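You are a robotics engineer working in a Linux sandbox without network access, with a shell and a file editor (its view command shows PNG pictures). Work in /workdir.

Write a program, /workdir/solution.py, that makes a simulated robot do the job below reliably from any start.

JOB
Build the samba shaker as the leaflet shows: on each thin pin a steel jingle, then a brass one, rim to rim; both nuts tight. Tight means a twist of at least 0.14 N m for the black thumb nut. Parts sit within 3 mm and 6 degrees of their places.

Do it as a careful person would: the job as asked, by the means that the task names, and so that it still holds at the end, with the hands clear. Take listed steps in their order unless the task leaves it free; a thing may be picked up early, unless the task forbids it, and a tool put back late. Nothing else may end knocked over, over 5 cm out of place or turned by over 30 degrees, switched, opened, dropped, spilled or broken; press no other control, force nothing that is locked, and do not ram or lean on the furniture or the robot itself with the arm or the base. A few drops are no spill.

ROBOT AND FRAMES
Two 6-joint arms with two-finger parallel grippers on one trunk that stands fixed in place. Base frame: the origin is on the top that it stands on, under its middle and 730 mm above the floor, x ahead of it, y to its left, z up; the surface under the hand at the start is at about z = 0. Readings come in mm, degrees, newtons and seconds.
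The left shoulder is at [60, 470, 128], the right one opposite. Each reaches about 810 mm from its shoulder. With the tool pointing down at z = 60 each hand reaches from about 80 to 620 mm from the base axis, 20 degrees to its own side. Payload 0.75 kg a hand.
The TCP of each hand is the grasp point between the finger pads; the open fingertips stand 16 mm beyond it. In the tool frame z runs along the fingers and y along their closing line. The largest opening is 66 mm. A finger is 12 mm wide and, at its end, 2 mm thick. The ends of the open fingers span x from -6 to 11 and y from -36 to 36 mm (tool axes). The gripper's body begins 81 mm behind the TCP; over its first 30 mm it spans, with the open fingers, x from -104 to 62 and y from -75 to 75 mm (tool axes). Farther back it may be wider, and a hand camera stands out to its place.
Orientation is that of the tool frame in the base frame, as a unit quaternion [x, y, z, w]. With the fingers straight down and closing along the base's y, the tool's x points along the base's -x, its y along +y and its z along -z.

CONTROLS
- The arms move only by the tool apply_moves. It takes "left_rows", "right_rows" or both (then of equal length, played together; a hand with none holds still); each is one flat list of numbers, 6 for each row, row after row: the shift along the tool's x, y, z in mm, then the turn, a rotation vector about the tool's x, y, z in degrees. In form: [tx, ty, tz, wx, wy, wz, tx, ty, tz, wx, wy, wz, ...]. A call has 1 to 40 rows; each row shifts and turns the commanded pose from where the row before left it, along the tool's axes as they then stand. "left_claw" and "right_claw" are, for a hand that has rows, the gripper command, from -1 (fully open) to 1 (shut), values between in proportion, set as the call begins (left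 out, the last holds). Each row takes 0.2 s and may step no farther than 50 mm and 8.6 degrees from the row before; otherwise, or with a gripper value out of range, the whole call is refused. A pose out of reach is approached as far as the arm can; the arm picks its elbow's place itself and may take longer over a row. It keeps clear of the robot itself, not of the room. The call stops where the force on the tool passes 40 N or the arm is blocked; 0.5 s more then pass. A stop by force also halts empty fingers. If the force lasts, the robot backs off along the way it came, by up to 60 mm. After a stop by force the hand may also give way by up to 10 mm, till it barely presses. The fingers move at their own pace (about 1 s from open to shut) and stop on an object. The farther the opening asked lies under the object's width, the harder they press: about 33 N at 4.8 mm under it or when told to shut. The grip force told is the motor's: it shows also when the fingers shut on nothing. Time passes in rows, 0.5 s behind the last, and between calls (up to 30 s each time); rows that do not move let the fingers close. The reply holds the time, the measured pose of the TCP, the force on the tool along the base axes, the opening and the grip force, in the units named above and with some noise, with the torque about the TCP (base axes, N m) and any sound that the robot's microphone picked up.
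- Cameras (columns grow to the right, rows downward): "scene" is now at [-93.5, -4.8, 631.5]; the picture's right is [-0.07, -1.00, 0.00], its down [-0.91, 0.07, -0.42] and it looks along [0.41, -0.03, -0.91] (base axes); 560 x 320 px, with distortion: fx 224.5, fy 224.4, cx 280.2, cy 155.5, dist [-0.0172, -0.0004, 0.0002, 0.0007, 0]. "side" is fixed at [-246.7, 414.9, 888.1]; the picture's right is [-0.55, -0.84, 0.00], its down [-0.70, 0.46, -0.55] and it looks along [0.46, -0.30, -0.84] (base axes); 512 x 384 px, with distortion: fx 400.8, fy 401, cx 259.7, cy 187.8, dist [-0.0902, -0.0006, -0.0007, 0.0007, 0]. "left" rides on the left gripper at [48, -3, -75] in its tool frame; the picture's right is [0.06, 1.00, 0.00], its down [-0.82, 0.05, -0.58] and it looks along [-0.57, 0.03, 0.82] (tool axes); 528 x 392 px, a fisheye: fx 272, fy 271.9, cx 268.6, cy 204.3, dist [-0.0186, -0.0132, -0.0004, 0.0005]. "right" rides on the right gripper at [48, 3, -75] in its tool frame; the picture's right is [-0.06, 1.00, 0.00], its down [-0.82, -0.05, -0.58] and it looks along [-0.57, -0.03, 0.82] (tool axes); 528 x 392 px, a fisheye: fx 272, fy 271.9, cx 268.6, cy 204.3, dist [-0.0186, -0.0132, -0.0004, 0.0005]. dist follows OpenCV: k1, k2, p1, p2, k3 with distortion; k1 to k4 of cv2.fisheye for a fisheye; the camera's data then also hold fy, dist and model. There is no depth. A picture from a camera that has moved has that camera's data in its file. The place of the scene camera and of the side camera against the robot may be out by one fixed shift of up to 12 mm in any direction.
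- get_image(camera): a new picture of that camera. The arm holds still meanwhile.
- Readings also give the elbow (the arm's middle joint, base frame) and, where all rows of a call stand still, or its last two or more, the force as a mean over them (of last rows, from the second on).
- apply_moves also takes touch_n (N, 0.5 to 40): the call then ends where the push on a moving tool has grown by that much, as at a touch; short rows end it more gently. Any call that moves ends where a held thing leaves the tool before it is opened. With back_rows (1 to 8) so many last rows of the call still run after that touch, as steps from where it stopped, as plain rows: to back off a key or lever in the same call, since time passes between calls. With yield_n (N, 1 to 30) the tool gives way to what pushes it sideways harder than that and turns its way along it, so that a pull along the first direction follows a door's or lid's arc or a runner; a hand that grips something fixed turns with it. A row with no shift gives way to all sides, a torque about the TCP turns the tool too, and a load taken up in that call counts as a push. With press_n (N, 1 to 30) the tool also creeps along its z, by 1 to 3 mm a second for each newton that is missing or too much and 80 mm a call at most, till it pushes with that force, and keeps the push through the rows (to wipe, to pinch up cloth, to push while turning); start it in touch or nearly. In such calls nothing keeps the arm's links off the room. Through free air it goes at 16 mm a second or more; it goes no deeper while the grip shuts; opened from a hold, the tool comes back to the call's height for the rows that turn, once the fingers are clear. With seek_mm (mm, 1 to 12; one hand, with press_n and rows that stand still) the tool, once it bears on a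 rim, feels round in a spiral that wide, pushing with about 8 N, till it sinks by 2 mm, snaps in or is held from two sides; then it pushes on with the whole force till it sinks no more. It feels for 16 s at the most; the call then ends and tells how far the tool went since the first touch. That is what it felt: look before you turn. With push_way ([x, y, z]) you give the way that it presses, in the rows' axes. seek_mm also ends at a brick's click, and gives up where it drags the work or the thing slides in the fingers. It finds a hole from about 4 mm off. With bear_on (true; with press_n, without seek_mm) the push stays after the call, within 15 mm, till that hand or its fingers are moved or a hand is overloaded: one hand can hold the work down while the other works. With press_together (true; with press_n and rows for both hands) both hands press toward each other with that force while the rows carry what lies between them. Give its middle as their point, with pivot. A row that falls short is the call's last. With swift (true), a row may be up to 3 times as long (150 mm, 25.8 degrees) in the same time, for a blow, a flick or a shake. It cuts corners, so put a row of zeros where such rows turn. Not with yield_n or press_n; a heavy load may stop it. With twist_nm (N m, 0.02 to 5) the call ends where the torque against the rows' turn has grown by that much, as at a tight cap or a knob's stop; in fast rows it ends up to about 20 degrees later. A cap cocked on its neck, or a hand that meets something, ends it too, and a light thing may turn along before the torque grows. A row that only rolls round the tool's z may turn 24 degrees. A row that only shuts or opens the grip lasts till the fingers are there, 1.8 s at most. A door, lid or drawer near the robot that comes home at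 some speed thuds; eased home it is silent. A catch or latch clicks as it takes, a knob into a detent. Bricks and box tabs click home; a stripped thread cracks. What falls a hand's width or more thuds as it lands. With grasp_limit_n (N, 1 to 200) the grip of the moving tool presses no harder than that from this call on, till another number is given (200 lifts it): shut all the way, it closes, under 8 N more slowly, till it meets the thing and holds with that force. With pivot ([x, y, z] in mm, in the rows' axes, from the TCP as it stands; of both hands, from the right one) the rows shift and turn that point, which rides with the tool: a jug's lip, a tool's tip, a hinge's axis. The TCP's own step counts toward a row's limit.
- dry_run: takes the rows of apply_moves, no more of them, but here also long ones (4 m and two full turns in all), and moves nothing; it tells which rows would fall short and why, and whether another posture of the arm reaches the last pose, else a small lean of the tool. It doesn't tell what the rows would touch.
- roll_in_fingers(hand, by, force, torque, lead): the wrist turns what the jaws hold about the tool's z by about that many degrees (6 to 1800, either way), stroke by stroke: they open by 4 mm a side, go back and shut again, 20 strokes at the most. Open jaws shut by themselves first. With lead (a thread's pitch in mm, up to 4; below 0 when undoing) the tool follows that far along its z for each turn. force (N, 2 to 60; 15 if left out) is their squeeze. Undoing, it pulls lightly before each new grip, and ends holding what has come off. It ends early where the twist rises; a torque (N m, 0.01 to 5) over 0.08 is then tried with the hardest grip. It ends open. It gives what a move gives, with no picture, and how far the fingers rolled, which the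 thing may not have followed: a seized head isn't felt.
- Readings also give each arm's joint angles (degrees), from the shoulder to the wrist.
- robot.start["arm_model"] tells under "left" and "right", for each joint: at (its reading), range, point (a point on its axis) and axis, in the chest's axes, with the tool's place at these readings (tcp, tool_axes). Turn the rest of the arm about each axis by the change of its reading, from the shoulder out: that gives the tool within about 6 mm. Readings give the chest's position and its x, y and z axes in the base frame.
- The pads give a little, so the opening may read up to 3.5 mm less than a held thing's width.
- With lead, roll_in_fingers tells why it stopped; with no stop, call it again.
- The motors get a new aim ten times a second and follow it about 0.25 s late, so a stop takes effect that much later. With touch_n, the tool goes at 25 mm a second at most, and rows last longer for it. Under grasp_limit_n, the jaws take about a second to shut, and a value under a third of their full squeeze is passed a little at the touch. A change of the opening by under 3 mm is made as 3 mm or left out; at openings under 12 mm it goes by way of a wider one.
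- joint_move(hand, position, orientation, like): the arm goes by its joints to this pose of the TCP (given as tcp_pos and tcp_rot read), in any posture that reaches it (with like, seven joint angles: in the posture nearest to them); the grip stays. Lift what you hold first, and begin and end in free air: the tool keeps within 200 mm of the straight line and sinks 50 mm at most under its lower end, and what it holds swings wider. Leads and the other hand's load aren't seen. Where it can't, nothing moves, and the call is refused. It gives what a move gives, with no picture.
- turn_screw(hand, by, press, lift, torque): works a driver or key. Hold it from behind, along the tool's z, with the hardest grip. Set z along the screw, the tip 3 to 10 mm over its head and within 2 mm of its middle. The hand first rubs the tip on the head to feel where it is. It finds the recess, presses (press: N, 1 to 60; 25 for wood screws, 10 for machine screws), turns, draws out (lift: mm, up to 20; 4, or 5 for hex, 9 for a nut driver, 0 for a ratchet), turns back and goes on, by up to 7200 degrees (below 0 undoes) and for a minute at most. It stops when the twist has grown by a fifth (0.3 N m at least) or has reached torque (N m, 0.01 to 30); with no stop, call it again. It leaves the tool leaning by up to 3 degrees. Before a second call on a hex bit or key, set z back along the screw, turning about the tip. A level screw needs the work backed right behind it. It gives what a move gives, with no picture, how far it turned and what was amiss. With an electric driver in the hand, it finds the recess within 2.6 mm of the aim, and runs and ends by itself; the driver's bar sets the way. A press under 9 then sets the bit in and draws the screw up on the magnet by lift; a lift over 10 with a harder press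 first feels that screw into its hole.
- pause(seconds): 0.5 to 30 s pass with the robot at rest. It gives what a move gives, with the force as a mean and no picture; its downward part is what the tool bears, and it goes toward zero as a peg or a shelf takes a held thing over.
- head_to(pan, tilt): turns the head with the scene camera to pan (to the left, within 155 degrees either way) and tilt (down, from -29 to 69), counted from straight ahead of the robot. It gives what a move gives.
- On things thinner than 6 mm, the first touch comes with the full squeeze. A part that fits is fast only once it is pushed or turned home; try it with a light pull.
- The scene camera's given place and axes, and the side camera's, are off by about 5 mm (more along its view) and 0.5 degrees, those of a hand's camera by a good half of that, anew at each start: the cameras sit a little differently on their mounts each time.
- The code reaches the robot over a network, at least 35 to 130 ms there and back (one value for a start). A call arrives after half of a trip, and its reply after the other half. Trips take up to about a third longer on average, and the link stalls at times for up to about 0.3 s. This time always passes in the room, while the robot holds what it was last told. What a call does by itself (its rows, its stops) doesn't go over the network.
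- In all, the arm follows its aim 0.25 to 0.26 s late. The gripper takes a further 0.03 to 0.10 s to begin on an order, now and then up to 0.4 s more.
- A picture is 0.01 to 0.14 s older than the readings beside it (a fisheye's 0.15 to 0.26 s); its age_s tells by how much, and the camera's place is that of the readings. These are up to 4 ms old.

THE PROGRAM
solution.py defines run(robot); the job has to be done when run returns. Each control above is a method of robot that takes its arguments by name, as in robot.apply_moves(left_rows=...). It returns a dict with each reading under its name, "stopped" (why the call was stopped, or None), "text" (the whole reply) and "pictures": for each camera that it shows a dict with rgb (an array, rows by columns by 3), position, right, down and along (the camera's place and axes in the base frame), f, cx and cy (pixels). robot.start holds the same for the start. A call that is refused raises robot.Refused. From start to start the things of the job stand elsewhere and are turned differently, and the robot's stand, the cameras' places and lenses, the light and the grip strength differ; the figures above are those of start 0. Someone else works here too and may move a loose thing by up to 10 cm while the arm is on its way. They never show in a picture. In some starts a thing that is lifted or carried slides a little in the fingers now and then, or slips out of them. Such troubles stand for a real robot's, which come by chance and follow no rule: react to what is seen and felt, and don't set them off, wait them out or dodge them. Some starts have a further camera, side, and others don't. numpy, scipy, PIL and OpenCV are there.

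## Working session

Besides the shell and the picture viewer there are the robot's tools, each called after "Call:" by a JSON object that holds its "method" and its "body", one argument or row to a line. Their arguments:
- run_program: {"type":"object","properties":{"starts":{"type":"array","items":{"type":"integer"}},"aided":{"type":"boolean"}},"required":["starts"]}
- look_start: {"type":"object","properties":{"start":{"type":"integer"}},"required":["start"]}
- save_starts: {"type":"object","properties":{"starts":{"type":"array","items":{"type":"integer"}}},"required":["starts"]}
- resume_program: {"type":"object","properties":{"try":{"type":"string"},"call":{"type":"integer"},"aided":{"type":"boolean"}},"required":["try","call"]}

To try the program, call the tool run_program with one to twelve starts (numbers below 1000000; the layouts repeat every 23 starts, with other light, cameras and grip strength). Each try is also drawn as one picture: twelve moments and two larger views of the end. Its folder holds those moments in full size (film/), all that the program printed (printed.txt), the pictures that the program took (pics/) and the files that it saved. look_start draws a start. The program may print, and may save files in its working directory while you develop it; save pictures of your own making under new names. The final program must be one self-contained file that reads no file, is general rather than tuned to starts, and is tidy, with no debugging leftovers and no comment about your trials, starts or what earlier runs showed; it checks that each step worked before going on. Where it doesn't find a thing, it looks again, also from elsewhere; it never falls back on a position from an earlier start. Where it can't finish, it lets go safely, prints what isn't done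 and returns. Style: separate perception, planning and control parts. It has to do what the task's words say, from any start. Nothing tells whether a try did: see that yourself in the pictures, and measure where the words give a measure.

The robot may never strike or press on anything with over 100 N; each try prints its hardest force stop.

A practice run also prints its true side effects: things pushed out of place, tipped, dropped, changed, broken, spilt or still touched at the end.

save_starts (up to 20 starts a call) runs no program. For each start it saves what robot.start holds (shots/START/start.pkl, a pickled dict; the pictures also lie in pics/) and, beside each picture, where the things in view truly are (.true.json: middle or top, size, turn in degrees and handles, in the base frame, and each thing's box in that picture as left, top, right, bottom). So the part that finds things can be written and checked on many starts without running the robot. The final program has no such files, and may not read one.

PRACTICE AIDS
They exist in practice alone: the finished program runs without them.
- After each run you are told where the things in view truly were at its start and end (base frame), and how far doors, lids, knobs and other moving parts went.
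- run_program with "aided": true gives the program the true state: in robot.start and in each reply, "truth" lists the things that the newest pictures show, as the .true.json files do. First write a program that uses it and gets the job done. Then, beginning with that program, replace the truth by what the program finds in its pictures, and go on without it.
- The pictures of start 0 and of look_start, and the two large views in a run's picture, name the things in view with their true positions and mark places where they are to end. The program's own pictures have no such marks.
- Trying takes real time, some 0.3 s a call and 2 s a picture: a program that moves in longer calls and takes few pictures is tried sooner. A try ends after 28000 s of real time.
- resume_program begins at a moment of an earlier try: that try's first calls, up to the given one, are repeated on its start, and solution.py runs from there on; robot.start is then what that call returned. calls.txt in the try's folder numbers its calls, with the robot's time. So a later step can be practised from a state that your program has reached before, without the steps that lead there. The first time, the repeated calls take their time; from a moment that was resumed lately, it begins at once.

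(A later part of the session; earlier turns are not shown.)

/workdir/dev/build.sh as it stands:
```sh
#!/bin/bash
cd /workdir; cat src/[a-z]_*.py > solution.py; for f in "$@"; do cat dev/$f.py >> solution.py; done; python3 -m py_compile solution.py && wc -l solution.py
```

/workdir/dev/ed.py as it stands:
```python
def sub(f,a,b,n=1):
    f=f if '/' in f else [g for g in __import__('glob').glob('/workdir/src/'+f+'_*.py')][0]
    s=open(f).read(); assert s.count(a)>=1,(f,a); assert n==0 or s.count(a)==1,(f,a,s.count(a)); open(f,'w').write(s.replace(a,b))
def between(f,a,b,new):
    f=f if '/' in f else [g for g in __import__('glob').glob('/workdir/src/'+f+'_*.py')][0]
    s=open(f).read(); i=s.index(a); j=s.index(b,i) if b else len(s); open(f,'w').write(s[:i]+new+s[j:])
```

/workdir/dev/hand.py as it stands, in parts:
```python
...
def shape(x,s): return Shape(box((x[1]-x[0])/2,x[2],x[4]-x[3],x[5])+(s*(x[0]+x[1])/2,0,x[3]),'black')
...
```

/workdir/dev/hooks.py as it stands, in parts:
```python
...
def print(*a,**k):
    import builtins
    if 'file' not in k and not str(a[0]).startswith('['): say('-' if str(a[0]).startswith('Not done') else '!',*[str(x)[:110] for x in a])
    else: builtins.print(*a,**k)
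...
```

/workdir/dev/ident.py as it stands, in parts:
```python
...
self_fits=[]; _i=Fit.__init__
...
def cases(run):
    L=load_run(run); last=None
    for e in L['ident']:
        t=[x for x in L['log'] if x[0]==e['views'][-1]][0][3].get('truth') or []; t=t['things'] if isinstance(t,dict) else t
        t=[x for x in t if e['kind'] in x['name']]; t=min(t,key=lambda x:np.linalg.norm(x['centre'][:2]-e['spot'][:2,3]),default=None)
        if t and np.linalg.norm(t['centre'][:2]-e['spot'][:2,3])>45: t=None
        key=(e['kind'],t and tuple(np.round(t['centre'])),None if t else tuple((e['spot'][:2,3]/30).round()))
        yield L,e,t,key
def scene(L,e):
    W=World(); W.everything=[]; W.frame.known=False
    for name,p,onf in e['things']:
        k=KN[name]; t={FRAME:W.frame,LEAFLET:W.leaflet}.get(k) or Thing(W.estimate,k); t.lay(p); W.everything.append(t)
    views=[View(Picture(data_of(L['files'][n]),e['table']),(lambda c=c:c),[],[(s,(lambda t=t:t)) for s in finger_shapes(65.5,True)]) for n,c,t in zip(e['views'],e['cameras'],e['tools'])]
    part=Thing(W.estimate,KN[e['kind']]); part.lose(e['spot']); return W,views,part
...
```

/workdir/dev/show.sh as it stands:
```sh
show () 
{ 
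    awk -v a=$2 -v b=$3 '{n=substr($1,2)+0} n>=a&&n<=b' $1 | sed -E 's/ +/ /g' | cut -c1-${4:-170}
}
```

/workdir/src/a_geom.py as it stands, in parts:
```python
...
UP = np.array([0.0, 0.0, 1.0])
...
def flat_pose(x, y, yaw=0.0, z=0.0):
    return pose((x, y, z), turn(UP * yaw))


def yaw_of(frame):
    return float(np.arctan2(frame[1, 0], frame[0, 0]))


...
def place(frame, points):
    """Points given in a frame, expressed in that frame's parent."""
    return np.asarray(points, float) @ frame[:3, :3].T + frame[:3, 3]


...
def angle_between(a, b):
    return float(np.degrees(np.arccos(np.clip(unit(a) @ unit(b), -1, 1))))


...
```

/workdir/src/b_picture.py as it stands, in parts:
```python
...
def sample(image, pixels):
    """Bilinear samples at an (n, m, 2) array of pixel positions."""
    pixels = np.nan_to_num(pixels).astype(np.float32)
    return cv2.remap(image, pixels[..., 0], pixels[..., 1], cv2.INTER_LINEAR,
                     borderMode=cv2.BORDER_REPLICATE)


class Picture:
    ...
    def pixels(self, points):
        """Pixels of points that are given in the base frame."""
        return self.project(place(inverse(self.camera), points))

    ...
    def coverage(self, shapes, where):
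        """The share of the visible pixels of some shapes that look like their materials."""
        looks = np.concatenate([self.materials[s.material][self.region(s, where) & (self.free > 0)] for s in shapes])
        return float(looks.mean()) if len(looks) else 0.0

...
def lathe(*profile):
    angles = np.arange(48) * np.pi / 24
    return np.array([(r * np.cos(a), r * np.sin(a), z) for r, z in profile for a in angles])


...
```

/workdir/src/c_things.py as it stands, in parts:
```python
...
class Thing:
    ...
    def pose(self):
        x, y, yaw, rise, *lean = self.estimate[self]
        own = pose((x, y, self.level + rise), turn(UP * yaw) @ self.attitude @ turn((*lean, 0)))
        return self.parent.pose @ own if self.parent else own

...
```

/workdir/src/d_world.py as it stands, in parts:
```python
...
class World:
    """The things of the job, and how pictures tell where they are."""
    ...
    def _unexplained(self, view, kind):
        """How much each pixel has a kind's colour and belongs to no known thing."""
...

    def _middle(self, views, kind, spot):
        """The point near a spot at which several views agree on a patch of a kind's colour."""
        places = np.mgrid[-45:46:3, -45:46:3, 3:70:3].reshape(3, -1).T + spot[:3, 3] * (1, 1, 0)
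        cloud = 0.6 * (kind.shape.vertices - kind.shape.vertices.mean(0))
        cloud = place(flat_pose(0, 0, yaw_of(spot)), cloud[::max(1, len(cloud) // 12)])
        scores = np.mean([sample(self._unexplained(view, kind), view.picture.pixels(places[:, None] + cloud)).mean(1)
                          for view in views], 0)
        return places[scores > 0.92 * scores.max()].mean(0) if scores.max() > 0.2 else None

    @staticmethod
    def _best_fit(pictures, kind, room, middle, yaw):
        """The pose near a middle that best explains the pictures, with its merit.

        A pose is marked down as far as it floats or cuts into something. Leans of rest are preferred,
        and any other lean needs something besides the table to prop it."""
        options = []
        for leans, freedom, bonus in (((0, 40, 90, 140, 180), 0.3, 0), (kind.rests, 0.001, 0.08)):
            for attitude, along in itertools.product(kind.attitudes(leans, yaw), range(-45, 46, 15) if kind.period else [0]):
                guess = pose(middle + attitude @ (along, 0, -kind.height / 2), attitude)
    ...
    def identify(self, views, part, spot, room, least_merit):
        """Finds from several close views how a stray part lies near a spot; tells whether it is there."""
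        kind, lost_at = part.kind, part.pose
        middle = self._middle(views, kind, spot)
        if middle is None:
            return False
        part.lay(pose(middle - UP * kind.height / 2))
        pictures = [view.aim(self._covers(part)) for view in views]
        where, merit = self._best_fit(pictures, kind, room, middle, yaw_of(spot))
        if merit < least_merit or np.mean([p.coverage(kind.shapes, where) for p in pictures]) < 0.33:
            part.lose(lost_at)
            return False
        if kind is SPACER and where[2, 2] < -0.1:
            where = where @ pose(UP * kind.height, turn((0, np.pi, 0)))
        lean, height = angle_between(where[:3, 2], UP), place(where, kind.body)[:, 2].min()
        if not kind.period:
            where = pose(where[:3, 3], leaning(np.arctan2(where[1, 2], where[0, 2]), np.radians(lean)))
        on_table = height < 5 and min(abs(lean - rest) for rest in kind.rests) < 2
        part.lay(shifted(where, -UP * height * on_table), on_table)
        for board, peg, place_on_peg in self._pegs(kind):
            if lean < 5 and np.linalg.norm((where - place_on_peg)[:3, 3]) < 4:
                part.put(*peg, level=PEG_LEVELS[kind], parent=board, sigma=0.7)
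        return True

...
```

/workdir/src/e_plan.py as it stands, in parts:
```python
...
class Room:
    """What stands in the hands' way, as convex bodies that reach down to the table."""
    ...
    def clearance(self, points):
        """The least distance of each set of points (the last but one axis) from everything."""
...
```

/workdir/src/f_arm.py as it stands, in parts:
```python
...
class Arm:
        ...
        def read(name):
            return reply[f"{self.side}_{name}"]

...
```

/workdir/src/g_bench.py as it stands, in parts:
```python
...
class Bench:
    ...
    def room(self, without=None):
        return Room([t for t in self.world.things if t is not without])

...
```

```bash
cd /workdir && cat dev/P.py dev/load.py; sed -i 's/W=World(); W.everything=\[\]; W.frame.known=False/W=World(); W.workpieces=[]; W.frame.known=False; KN[RATTLE.name]=RATTLE/; s/t={FRAME:W.frame,LEAFLET:W.leaflet}.get(k) or Thing(W.estimate,k); t.lay(p); W.everything.append(t)/t={FRAME:W.frame,LEAFLET:W.leaflet,RATTLE:W.rattle}.get(k) or Thing(W.estimate,k); t.lay(p); t in W.bystanders or W.workpieces.append(t)/' dev/ident.py
cat > dev/t9.py <<'E'
import sys
src=open('dev/ident.py').read().split("if __name__")[0]; exec(src)
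np.set_printoptions(precision=1,suppress=True,linewidth=200)
for L,e,t,key in cases(sys.argv[1]):
    if e['n'] not in map(int,sys.argv[2:]): continue
    W,views,part=scene(L,e); self_fits.clear(); room=Room(W.things)
    print('middle',W._middle(views,part.kind,e['spot']))
    r=W.identify(views,part,e['spot'],room,.47); print(r,place(part.pose,UP*3.5))
    for m,f in sorted(self_fits,key=lambda e:-e[0])[:8]:
        body=place(f.pose,part.kind.body)
        print('%.2f shown %d'%(m,f.shown),f.pose[:3,3],'lean %.0f'%angle_between(f.pose[:3,2],UP),'beside %.1f'%room.clearance(body),[round(v.picture.coverage(part.kind.shapes,f.pose),2) for v in views])
E
OMP_NUM_THREADS=1 python3 dev/t9.py runs/032_start101 419 473 506 528
```

```text
import sys,pickle,glob,json
for f in sorted(glob.glob('/workdir/src/[a-z]_*.py')): exec(compile(open(f).read(),f,'exec'))
np.set_printoptions(precision=2,suppress=True,linewidth=200)
def load_run(run):
    L=pickle.load(open(run+'/log.pkl','rb')); files=sorted((f for f in glob.glob(run+'/pics/*.png') if not f.split('/')[-1].startswith('000_')),key=lambda f:int(f.split('/')[-1].split('_')[0]))
    calls=[e for e in L['log'] if e[1]=='get_image']; files=files[len(files)-len(calls):] if L.get('start',{}).get('t',1)!=0 else files[:len(calls)]
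    L['files']={e[0]:f for e,f in zip(calls,files)}; return L
def data_of(f):
    d=json.load(open(f[:-3]+'json')); d['rgb']=cv2.imread(f)[...,::-1]; return d
middle [ 269.3 -195.2   13.5]
False [ 271.  -202.6    3.5]
1.00 shown 6 [ 269.7 -200.2   12. ] lean 0 beside -7.0 [0.23, 0.0, 0.0, 0.0]
0.64 shown 14 [ 269.7 -197.5   12.8] lean 79 beside -15.1 [0.35, 0.0, 0.0, 0.0]
0.41 shown 22 [ 270.9 -190.9   12.6] lean 83 beside -14.5 [0.03, 0.01, 0.0, 0.0]
0.36 shown 14 [ 267.3 -198.4   12.5] lean 82 beside -14.9 [0.04, 0.0, 0.0, 0.0]
0.29 shown 14 [ 264.  -194.7   14.1] lean 91 beside -15.6 [0.11, 0.02, 0.0, 0.0]
0.26 shown 80 [ 263.8 -196.6   19.8] lean 174 beside -4.2 [0.32, 0.01, 0.0, 0.0]
0.21 shown 34 [ 265.4 -197.7   15.3] lean 30 beside -9.3 [0.35, 0.0, 0.0, 0.0]
0.18 shown 11 [ 263.1 -192.8   13.6] lean 140 beside -11.6 [0.0, 0.0, 0.0, 0.02]
middle [ 268.8 -193.1   12.5]
False [ 261.9 -196.2   87.1]
0.86 shown 14 [ 265.1 -197.4   15.9] lean 99 beside -15.5 [0.38, 0.01, 0.0, 0.0]
0.71 shown 7 [ 266.6 -196.6   11.7] lean 45 beside -14.0 [0.19, 0.03, 0.0, 0.0]
0.61 shown 36 [ 262.7 -196.6   16.3] lean 155 beside -8.3 [0.06, 0.02, 0.0, 0.0]
0.32 shown 34 [ 264.3 -198.4   15.2] lean 36 beside -10.6 [0.4, 0.0, 0.0, 0.0]
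0.30 shown 10 [ 267.5 -196.    11.3] lean 85 beside -15.0 [0.26, 0.11, 0.0, 0.0]
0.30 shown 20 [ 263.1 -198.4   14.8] lean 141 beside -14.4 [0.14, 0.01, 0.0, 0.0]
0.20 shown 49 [ 268.5 -195.7   18.4] lean 152 beside -7.9 [0.33, 0.0, 0.0, 0.0]
0.20 shown 15 [ 263.1 -198.    17.3] lean 142 beside -11.2 [0.0, 0.0, 0.0, 0.0]
middle [ 266.5 -195.2   17. ]
False [ 272.8 -203.1    3.5]
0.42 shown 258 [ 262.6 -196.8   21. ] lean 175 beside -3.9 [0.88, 0.87, 0.82, 0.95]
0.39 shown 257 [ 262.5 -196.6   19.7] lean 0 beside 0.7 [0.89, 0.89, 0.81, 0.94]
0.39 shown 256 [ 262.9 -196.6   18.8] lean 3 beside -0.8 [0.89, 0.88, 0.82, 0.95]
0.38 shown 255 [ 262.5 -196.7   21. ] lean 180 beside -4.1 [0.89, 0.9, 0.81, 0.94]
0.38 shown 258 [ 262.8 -196.8   19.5] lean 2 beside -0.2 [0.89, 0.89, 0.82, 0.95]
0.38 shown 316 [ 270.3 -201.1   31.6] lean 140 beside -4.7 [0.81, 0.72, 0.9, 0.89]
0.36 shown 256 [ 263.  -196.6   18.6] lean 4 beside -1.2 [0.89, 0.88, 0.83, 0.95]
0.36 shown 258 [ 262.8 -196.8   19.6] lean 4 beside -0.3 [0.88, 0.88, 0.82, 0.94]
middle [ 267.  -194.3   16.1]
True [ 263.1 -196.4   22.8]
0.42 shown 213 [ 263.2 -196.1   20.5] lean 177 beside -3.9 [0.88, 0.87, 0.81, 0.93]
0.42 shown 216 [ 263.  -196.2   21.3] lean 175 beside -3.7 [0.87, 0.87, 0.82, 0.94]
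0.41 shown 216 [ 263.1 -196.2   19.1] lean 3 beside -0.5 [0.88, 0.86, 0.81, 0.93]
0.41 shown 218 [ 263.1 -196.5   19.9] lean 4 beside -0.3 [0.87, 0.87, 0.81, 0.95]
0.41 shown 217 [ 263.1 -196.2   19.2] lean 3 beside -0.4 [0.88, 0.86, 0.81, 0.93]
0.40 shown 215 [ 263.1 -196.4   19.3] lean 0 beside 0.3 [0.88, 0.89, 0.81, 0.94]
0.40 shown 218 [ 263.  -196.4   19.7] lean 2 beside -0.2 [0.87, 0.88, 0.81, 0.94]
0.37 shown 213 [ 263.1 -196.1   20.9] lean 180 beside -3.9 [0.88, 0.89, 0.81, 0.94]
```

```bash
cd /workdir && python3 - <<'E'
exec(open('dev/ed.py').read())
between('d','''    def _middle(self, views, kind, spot):''','''    @staticmethod
    def _best_fit''','''    def _middle(self, views, kind, spot, room):
        """The point near a spot at which several views agree on a patch of a kind's colour.

        Its height is vague, so it is lifted out of a thing that it lies just inside."""
        places = np.mgrid[-45:46:3, -45:46:3, 3:70:3].reshape(3, -1).T + spot[:3, 3] * (1, 1, 0)
        cloud = 0.6 * (kind.shape.vertices - kind.shape.vertices.mean(0))
        cloud = place(flat_pose(0, 0, yaw_of(spot)), cloud[::max(1, len(cloud) // 12)])
        scores = np.mean([sample(self._unexplained(view, kind), view.picture.pixels(places[:, None] + cloud)).mean(1)
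                          for view in views], 0)
        if scores.max() < 0.2:
            return None
        middles = places[scores > 0.92 * scores.max()].mean(0) + np.arange(0, 13, 3)[:, None] * UP
        gaps = room.clearance(middles[:, None, None] + lathe((kind.width / 4, 0))[::6, None])
        return middles[np.argmax(np.median(gaps, 1) > 0)]

''')
sub('d','self._middle(views, kind, spot)','self._middle(views, kind, spot, room)')
E
sed -i 's/W._middle(views,part.kind,e\[.spot.\])/W._middle(views,part.kind,e["spot"],room)/' dev/t9.py
cat > dev/t10.py <<'E'
import sys
src=open('dev/ident.py').read().split("if __name__")[0]; exec(src)
np.set_printoptions(precision=0,suppress=True,linewidth=200)
class Empty:
    def clearance(s,p): return np.full(p.shape[:-2],99.)
_m=World._middle
for run in sys.argv[1:]:
  try: cs=list(cases(run))
  except Exception as ex: continue
  seen=set()
  for L,e,t,key in cs:
    if 'table' not in e or 'tools' not in e: continue
    W,views,part=scene(L,e); room=Room(W.things)
    a,b=_m(W,views,part.kind,e['spot'],Empty()),_m(W,views,part.kind,e['spot'],room)
    if a is None or abs(a-b).max()<.1: continue
    k=(e['kind'],tuple((a/8).round()))
    if k in seen: continue
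    seen.add(k); out=[]
    for m in (a,b):
        W,views,part=scene(L,e); World._middle=lambda *x,m=m:m; self_fits.clear()
        r=W.identify(views,part,e['spot'],room,.47)
        out.append('%s %s %.0f'%(r,place(part.pose,UP*part.kind.height/2) if r else '',angle_between(part.pose[:3,2],UP) if r else -1))
    print(run[5:],e['n'],e['kind'][:5],'z %.0f->%.0f'%(a[2],b[2]),' => '.join(out),'truth',t and (t['centre'],int(t['tilt'])),flush=True)
E
ls runs | cut -c1-3 | uniq -c | tr '\n' ' '; echo; grep -c IDENT runs/*/log.txt | grep -v ":0" | tr '\n' ' '
```

```text
      1 003       1 004       2 005       1 006      12 007       1 008       1 009       1 010       1 011       1 012       1 013       1 014       1 015       1 016       1 017       3 018       1 019       1 020       1 021       6 022       4 023       6 024      10 025       6 026      12 027      12 028       1 029       1 030      12 031       6 032 
runs/023_start11/log.txt:24 runs/023_start2/log.txt:8 runs/023_start3/log.txt:87 runs/024_start0/log.txt:26 runs/024_start10/log.txt:50 runs/024_start12/log.txt:20 runs/024_start3/log.txt:22 runs/024_start8/log.txt:24 runs/024_start9/log.txt:9 runs/025_start14/log.txt:1 runs/025_start15/log.txt:2 runs/025_start18/log.txt:2 runs/025_start20/log.txt:2 runs/025_start21/log.txt:2 runs/025_start22/log.txt:3 runs/026_start0/log.txt:21 runs/026_start10/log.txt:17 runs/026_start12/log.txt:21 runs/026_start3/log.txt:23 runs/026_start8/log.txt:9 runs/026_start9/log.txt:38 runs/027_start100/log.txt:2 runs/027_start101/log.txt:1 runs/027_start102/log.txt:3 runs/027_start103/log.txt:1 runs/027_start104/log.txt:6 runs/027_start107/log.txt:1 runs/027_start109/log.txt:1 runs/027_start110/log.txt:1 runs/028_start113/log.txt:1 runs/028_start114/log.txt:2 runs/028_start117/log.txt:3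 runs/028_start118/log.txt:1 runs/028_start119/log.txt:1 runs/028_start120/log.txt:3 runs/028_start121/log.txt:1 runs/028_start122/log.txt:2 runs/028_start127/log.txt:2 runs/031_start130/log.txt:1 runs/031_start136/log.txt:2 runs/031_start138/log.txt:1 runs/031_start139/log.txt:1 runs/031_start140/log.txt:2 runs/031_start142/log.txt:2 runs/031_start143/log.txt:2 runs/031_start145/log.txt:1 runs/031_start148/log.txt:4 runs/032_start101/log.txt:20 runs/032_start105/log.txt:21 runs/032_start109/log.txt:34 runs/032_start113/log.txt:13 runs/032_start117/log.txt:20 runs/032_start121/log.txt:24 
```

```bash
cd /workdir && export OMP_NUM_THREADS=1; (timeout 560 python3 dev/t10.py runs/032_start* runs/031_start* > /tmp/a.txt 2>&1 &) ; timeout 560 python3 dev/t10.py runs/026_start* runs/024_start* > /tmp/b.txt 2>&1; cat /tmp/a.txt /tmp/b.txt
```

```text
032_start101 419 brass z 14->20 False  -1 => True [ 263. -198.   23.] 0 truth None
032_start101 506 brass z 17->20 False  -1 => False  -1 truth None
026_start0 344 brass z 9->12 True [ 217. -254.   14.] 0 => True [ 217. -254.   14.] 0 truth ([219.0, -256.0, 14.0], 0)
024_start9 544 brass z 10->13 True [ 415. -374.   13.] 0 => True [ 415. -374.   13.] 0 truth ([462.0, -380.0, 28.0], 41)
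```

```bash
cd /workdir && . dev/show.sh; show runs/032_start117/log.txt 940 1035 190 | head -60
```

```text
[941] look right z 109 hold 1.00/1.00 [ 0.9 -0. 24.3] tilt [0.1 0.1] peg 1.00 | fra 0.95 [ 0.2 -0.7 -0.9]
[944] opening 66 -> 65.9
[945] ! Trying again: DROP thumb nut at [ 244.1 -415.7 86.6]
[946] opening 30 -> 30.0
[947] opening 38.0 -> 37.7
[949] overview missing ['thumb nut']
[950] overview missing ['thumb nut']
[951] opening 66 -> 65.9
[954] look right z 104 peg 0.80 
[957] look right z 105 peg 0.98 | fra 0.91 [-0.8 0.2 -0.2] | spa 0.85 [-0.6 0.6 0.6]
[960] look right z 107 peg 0.88 
[963] look right z 106 peg 0.90 | fra 0.81 [-1.5 -0.2 0.5] | rai!!! 0.30 [ 4.6 -2.9 0.1] | spa 0.92 [-0.3 0.4 1. ]
[963] IDENT thumb nut True [ 279.9 -389.2 20.3] lean 180 | 0.95@8 0.88@180 0.79@35 | 
[963] PLAN t=1517 thumb nut at -135 mm along the frame cost 33.8 right tilt 140 from [ 279.9 -389.2 29.8] head 315 0 to [ 213.8 -177.1 57.4] via [ 70. -150. 11.] lean 90
[966] look right z 94 peg 0.88 
[966] measure thu 0.86 [ 0.1 -0.2 1. ]
[969] look right z 39 peg 0.93 
[969] measure thu 0.71 [-0. 0.5 2. ]
[970] settle True 0 [-0.4 0.5 -0.4] rot [-0.4 0.3 -0. ]
[971] opening 0 -> 20.4
[974] look right z 98 hold 0.82/0.92 [ 9.1 -0.1 0.3] tilt [-40.1 0.1] 
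[977] look right z 102 hold 0.92/0.97 [ 9. -0. 0.3] tilt [-40.1 0.1] peg 0.74 | peg!!! 0.77 | fra 0.95 [ 0.2 -0.2 -0.1] | rai 0.83 [-0.1 -1.2 -0.3] | spa 0.87 [-0.5 0.4 0.3] | spa 0.89 [ 0.8
[984] dip [-2.3 4.3 -0.3] rot [-2.1 -8. -1. ] F [ 0.6 -2.6 6.8]
[985] opening 30 -> 29.6
[989] overview missing ['thumb nut']
[990] opening 66 -> 65.9
[993] look right z 107 fra 0.97 [-0.3 -0.1 -0.1] | rai 0.76 [-0.1 -0.5 0.3] | spa 0.85 [0.4 0.4 0.8] | spa 0.77 [ 0.6 -0.1 0.6]
[996] look right z 104 fra 0.97 [0.2 0.5 0.2] | rai 0.61 [ 0.4 -0.2 0.1]
[999] look right z 107 fra 0.85 [-0.2 0. -0.1] | rai 0.68 [-0.2 -1. 0.4]
[1002] look right z 106 rai 0.79 [ 0.2 -0.5 0. ]
[1002] IDENT thumb nut True [ 80.9 -142.6 10.9] lean 90 | 0.98@90 0.66@7 0.66@133 | 
[1002] PLAN t=1604 thumb nut at -135 mm along the frame cost 66.8 right tilt -40 from [ 71.6 -144.5 10.9] head 195 0 to [ 214.1 -177.5 57.4] via [ 95. -150. 0.] lean 0
[1005] look right z 97 
[1005] measure thu 1.00 [-0.6 0.1 -0.2]
[1008] look right z 45 
[1008] measure thu 0.82 [ 0.2 -0.3 0.2]
[1010] STOPPED apply_moves stopped in row 1 (right hand): the force on the tool passed its limit at 40 N (the readings are from after the stop); the commanded pose is now the measured one
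[1010] ! Trying again: stopped in row 1 (right hand): the force on the tool passed its limit at 40 N (the readings are 
[1011] opening 36.9 -> 37.0
[1015] overview missing []
[1015] PLAN t=1640 thumb nut at -135 mm along the frame cost 67.9 right tilt -40 from [ 70.9 -144.6 10.9] head 165 345 to [ 218.5 -167.3 57.4] via [ 95. -150. 0.] lean 0
[1018] look right z 100 
[1018] measure thu 0.97 [ 0.2 0.3 -0. ]
[1021] look right z 39 
[1021] measure thu 0.86 [0. 0.5 0.2]
[1022] settle True 0 [-0.4 0.7 0.1] rot [-0.4 0.1 -0.3]
[1023] opening 0 -> 20.7
[1026] look right z 106 hold 0.84/0.85 [-5.6 0.1 24. ] tilt [39.5 -0.2] 
[1029] look right z 106 hold 1.00/0.96 [-5.5 0.1 24.1] tilt [39.5 -0.3] peg 0.96 | fra 1.00 [0.2 0.7 0.1] | rai 1.00 [-1.2 0. 0.2]
[1035] dip [0.6 0.9 0.9] rot [-0.4 0.3 -0. ] F [ 0.9 -0.6 11.5]
```

```bash
cd /workdir && dev/build.sh && awk 'length>125' solution.py; dev/build.sh hooks
```

```text
2266 solution.py
2398 solution.py
```

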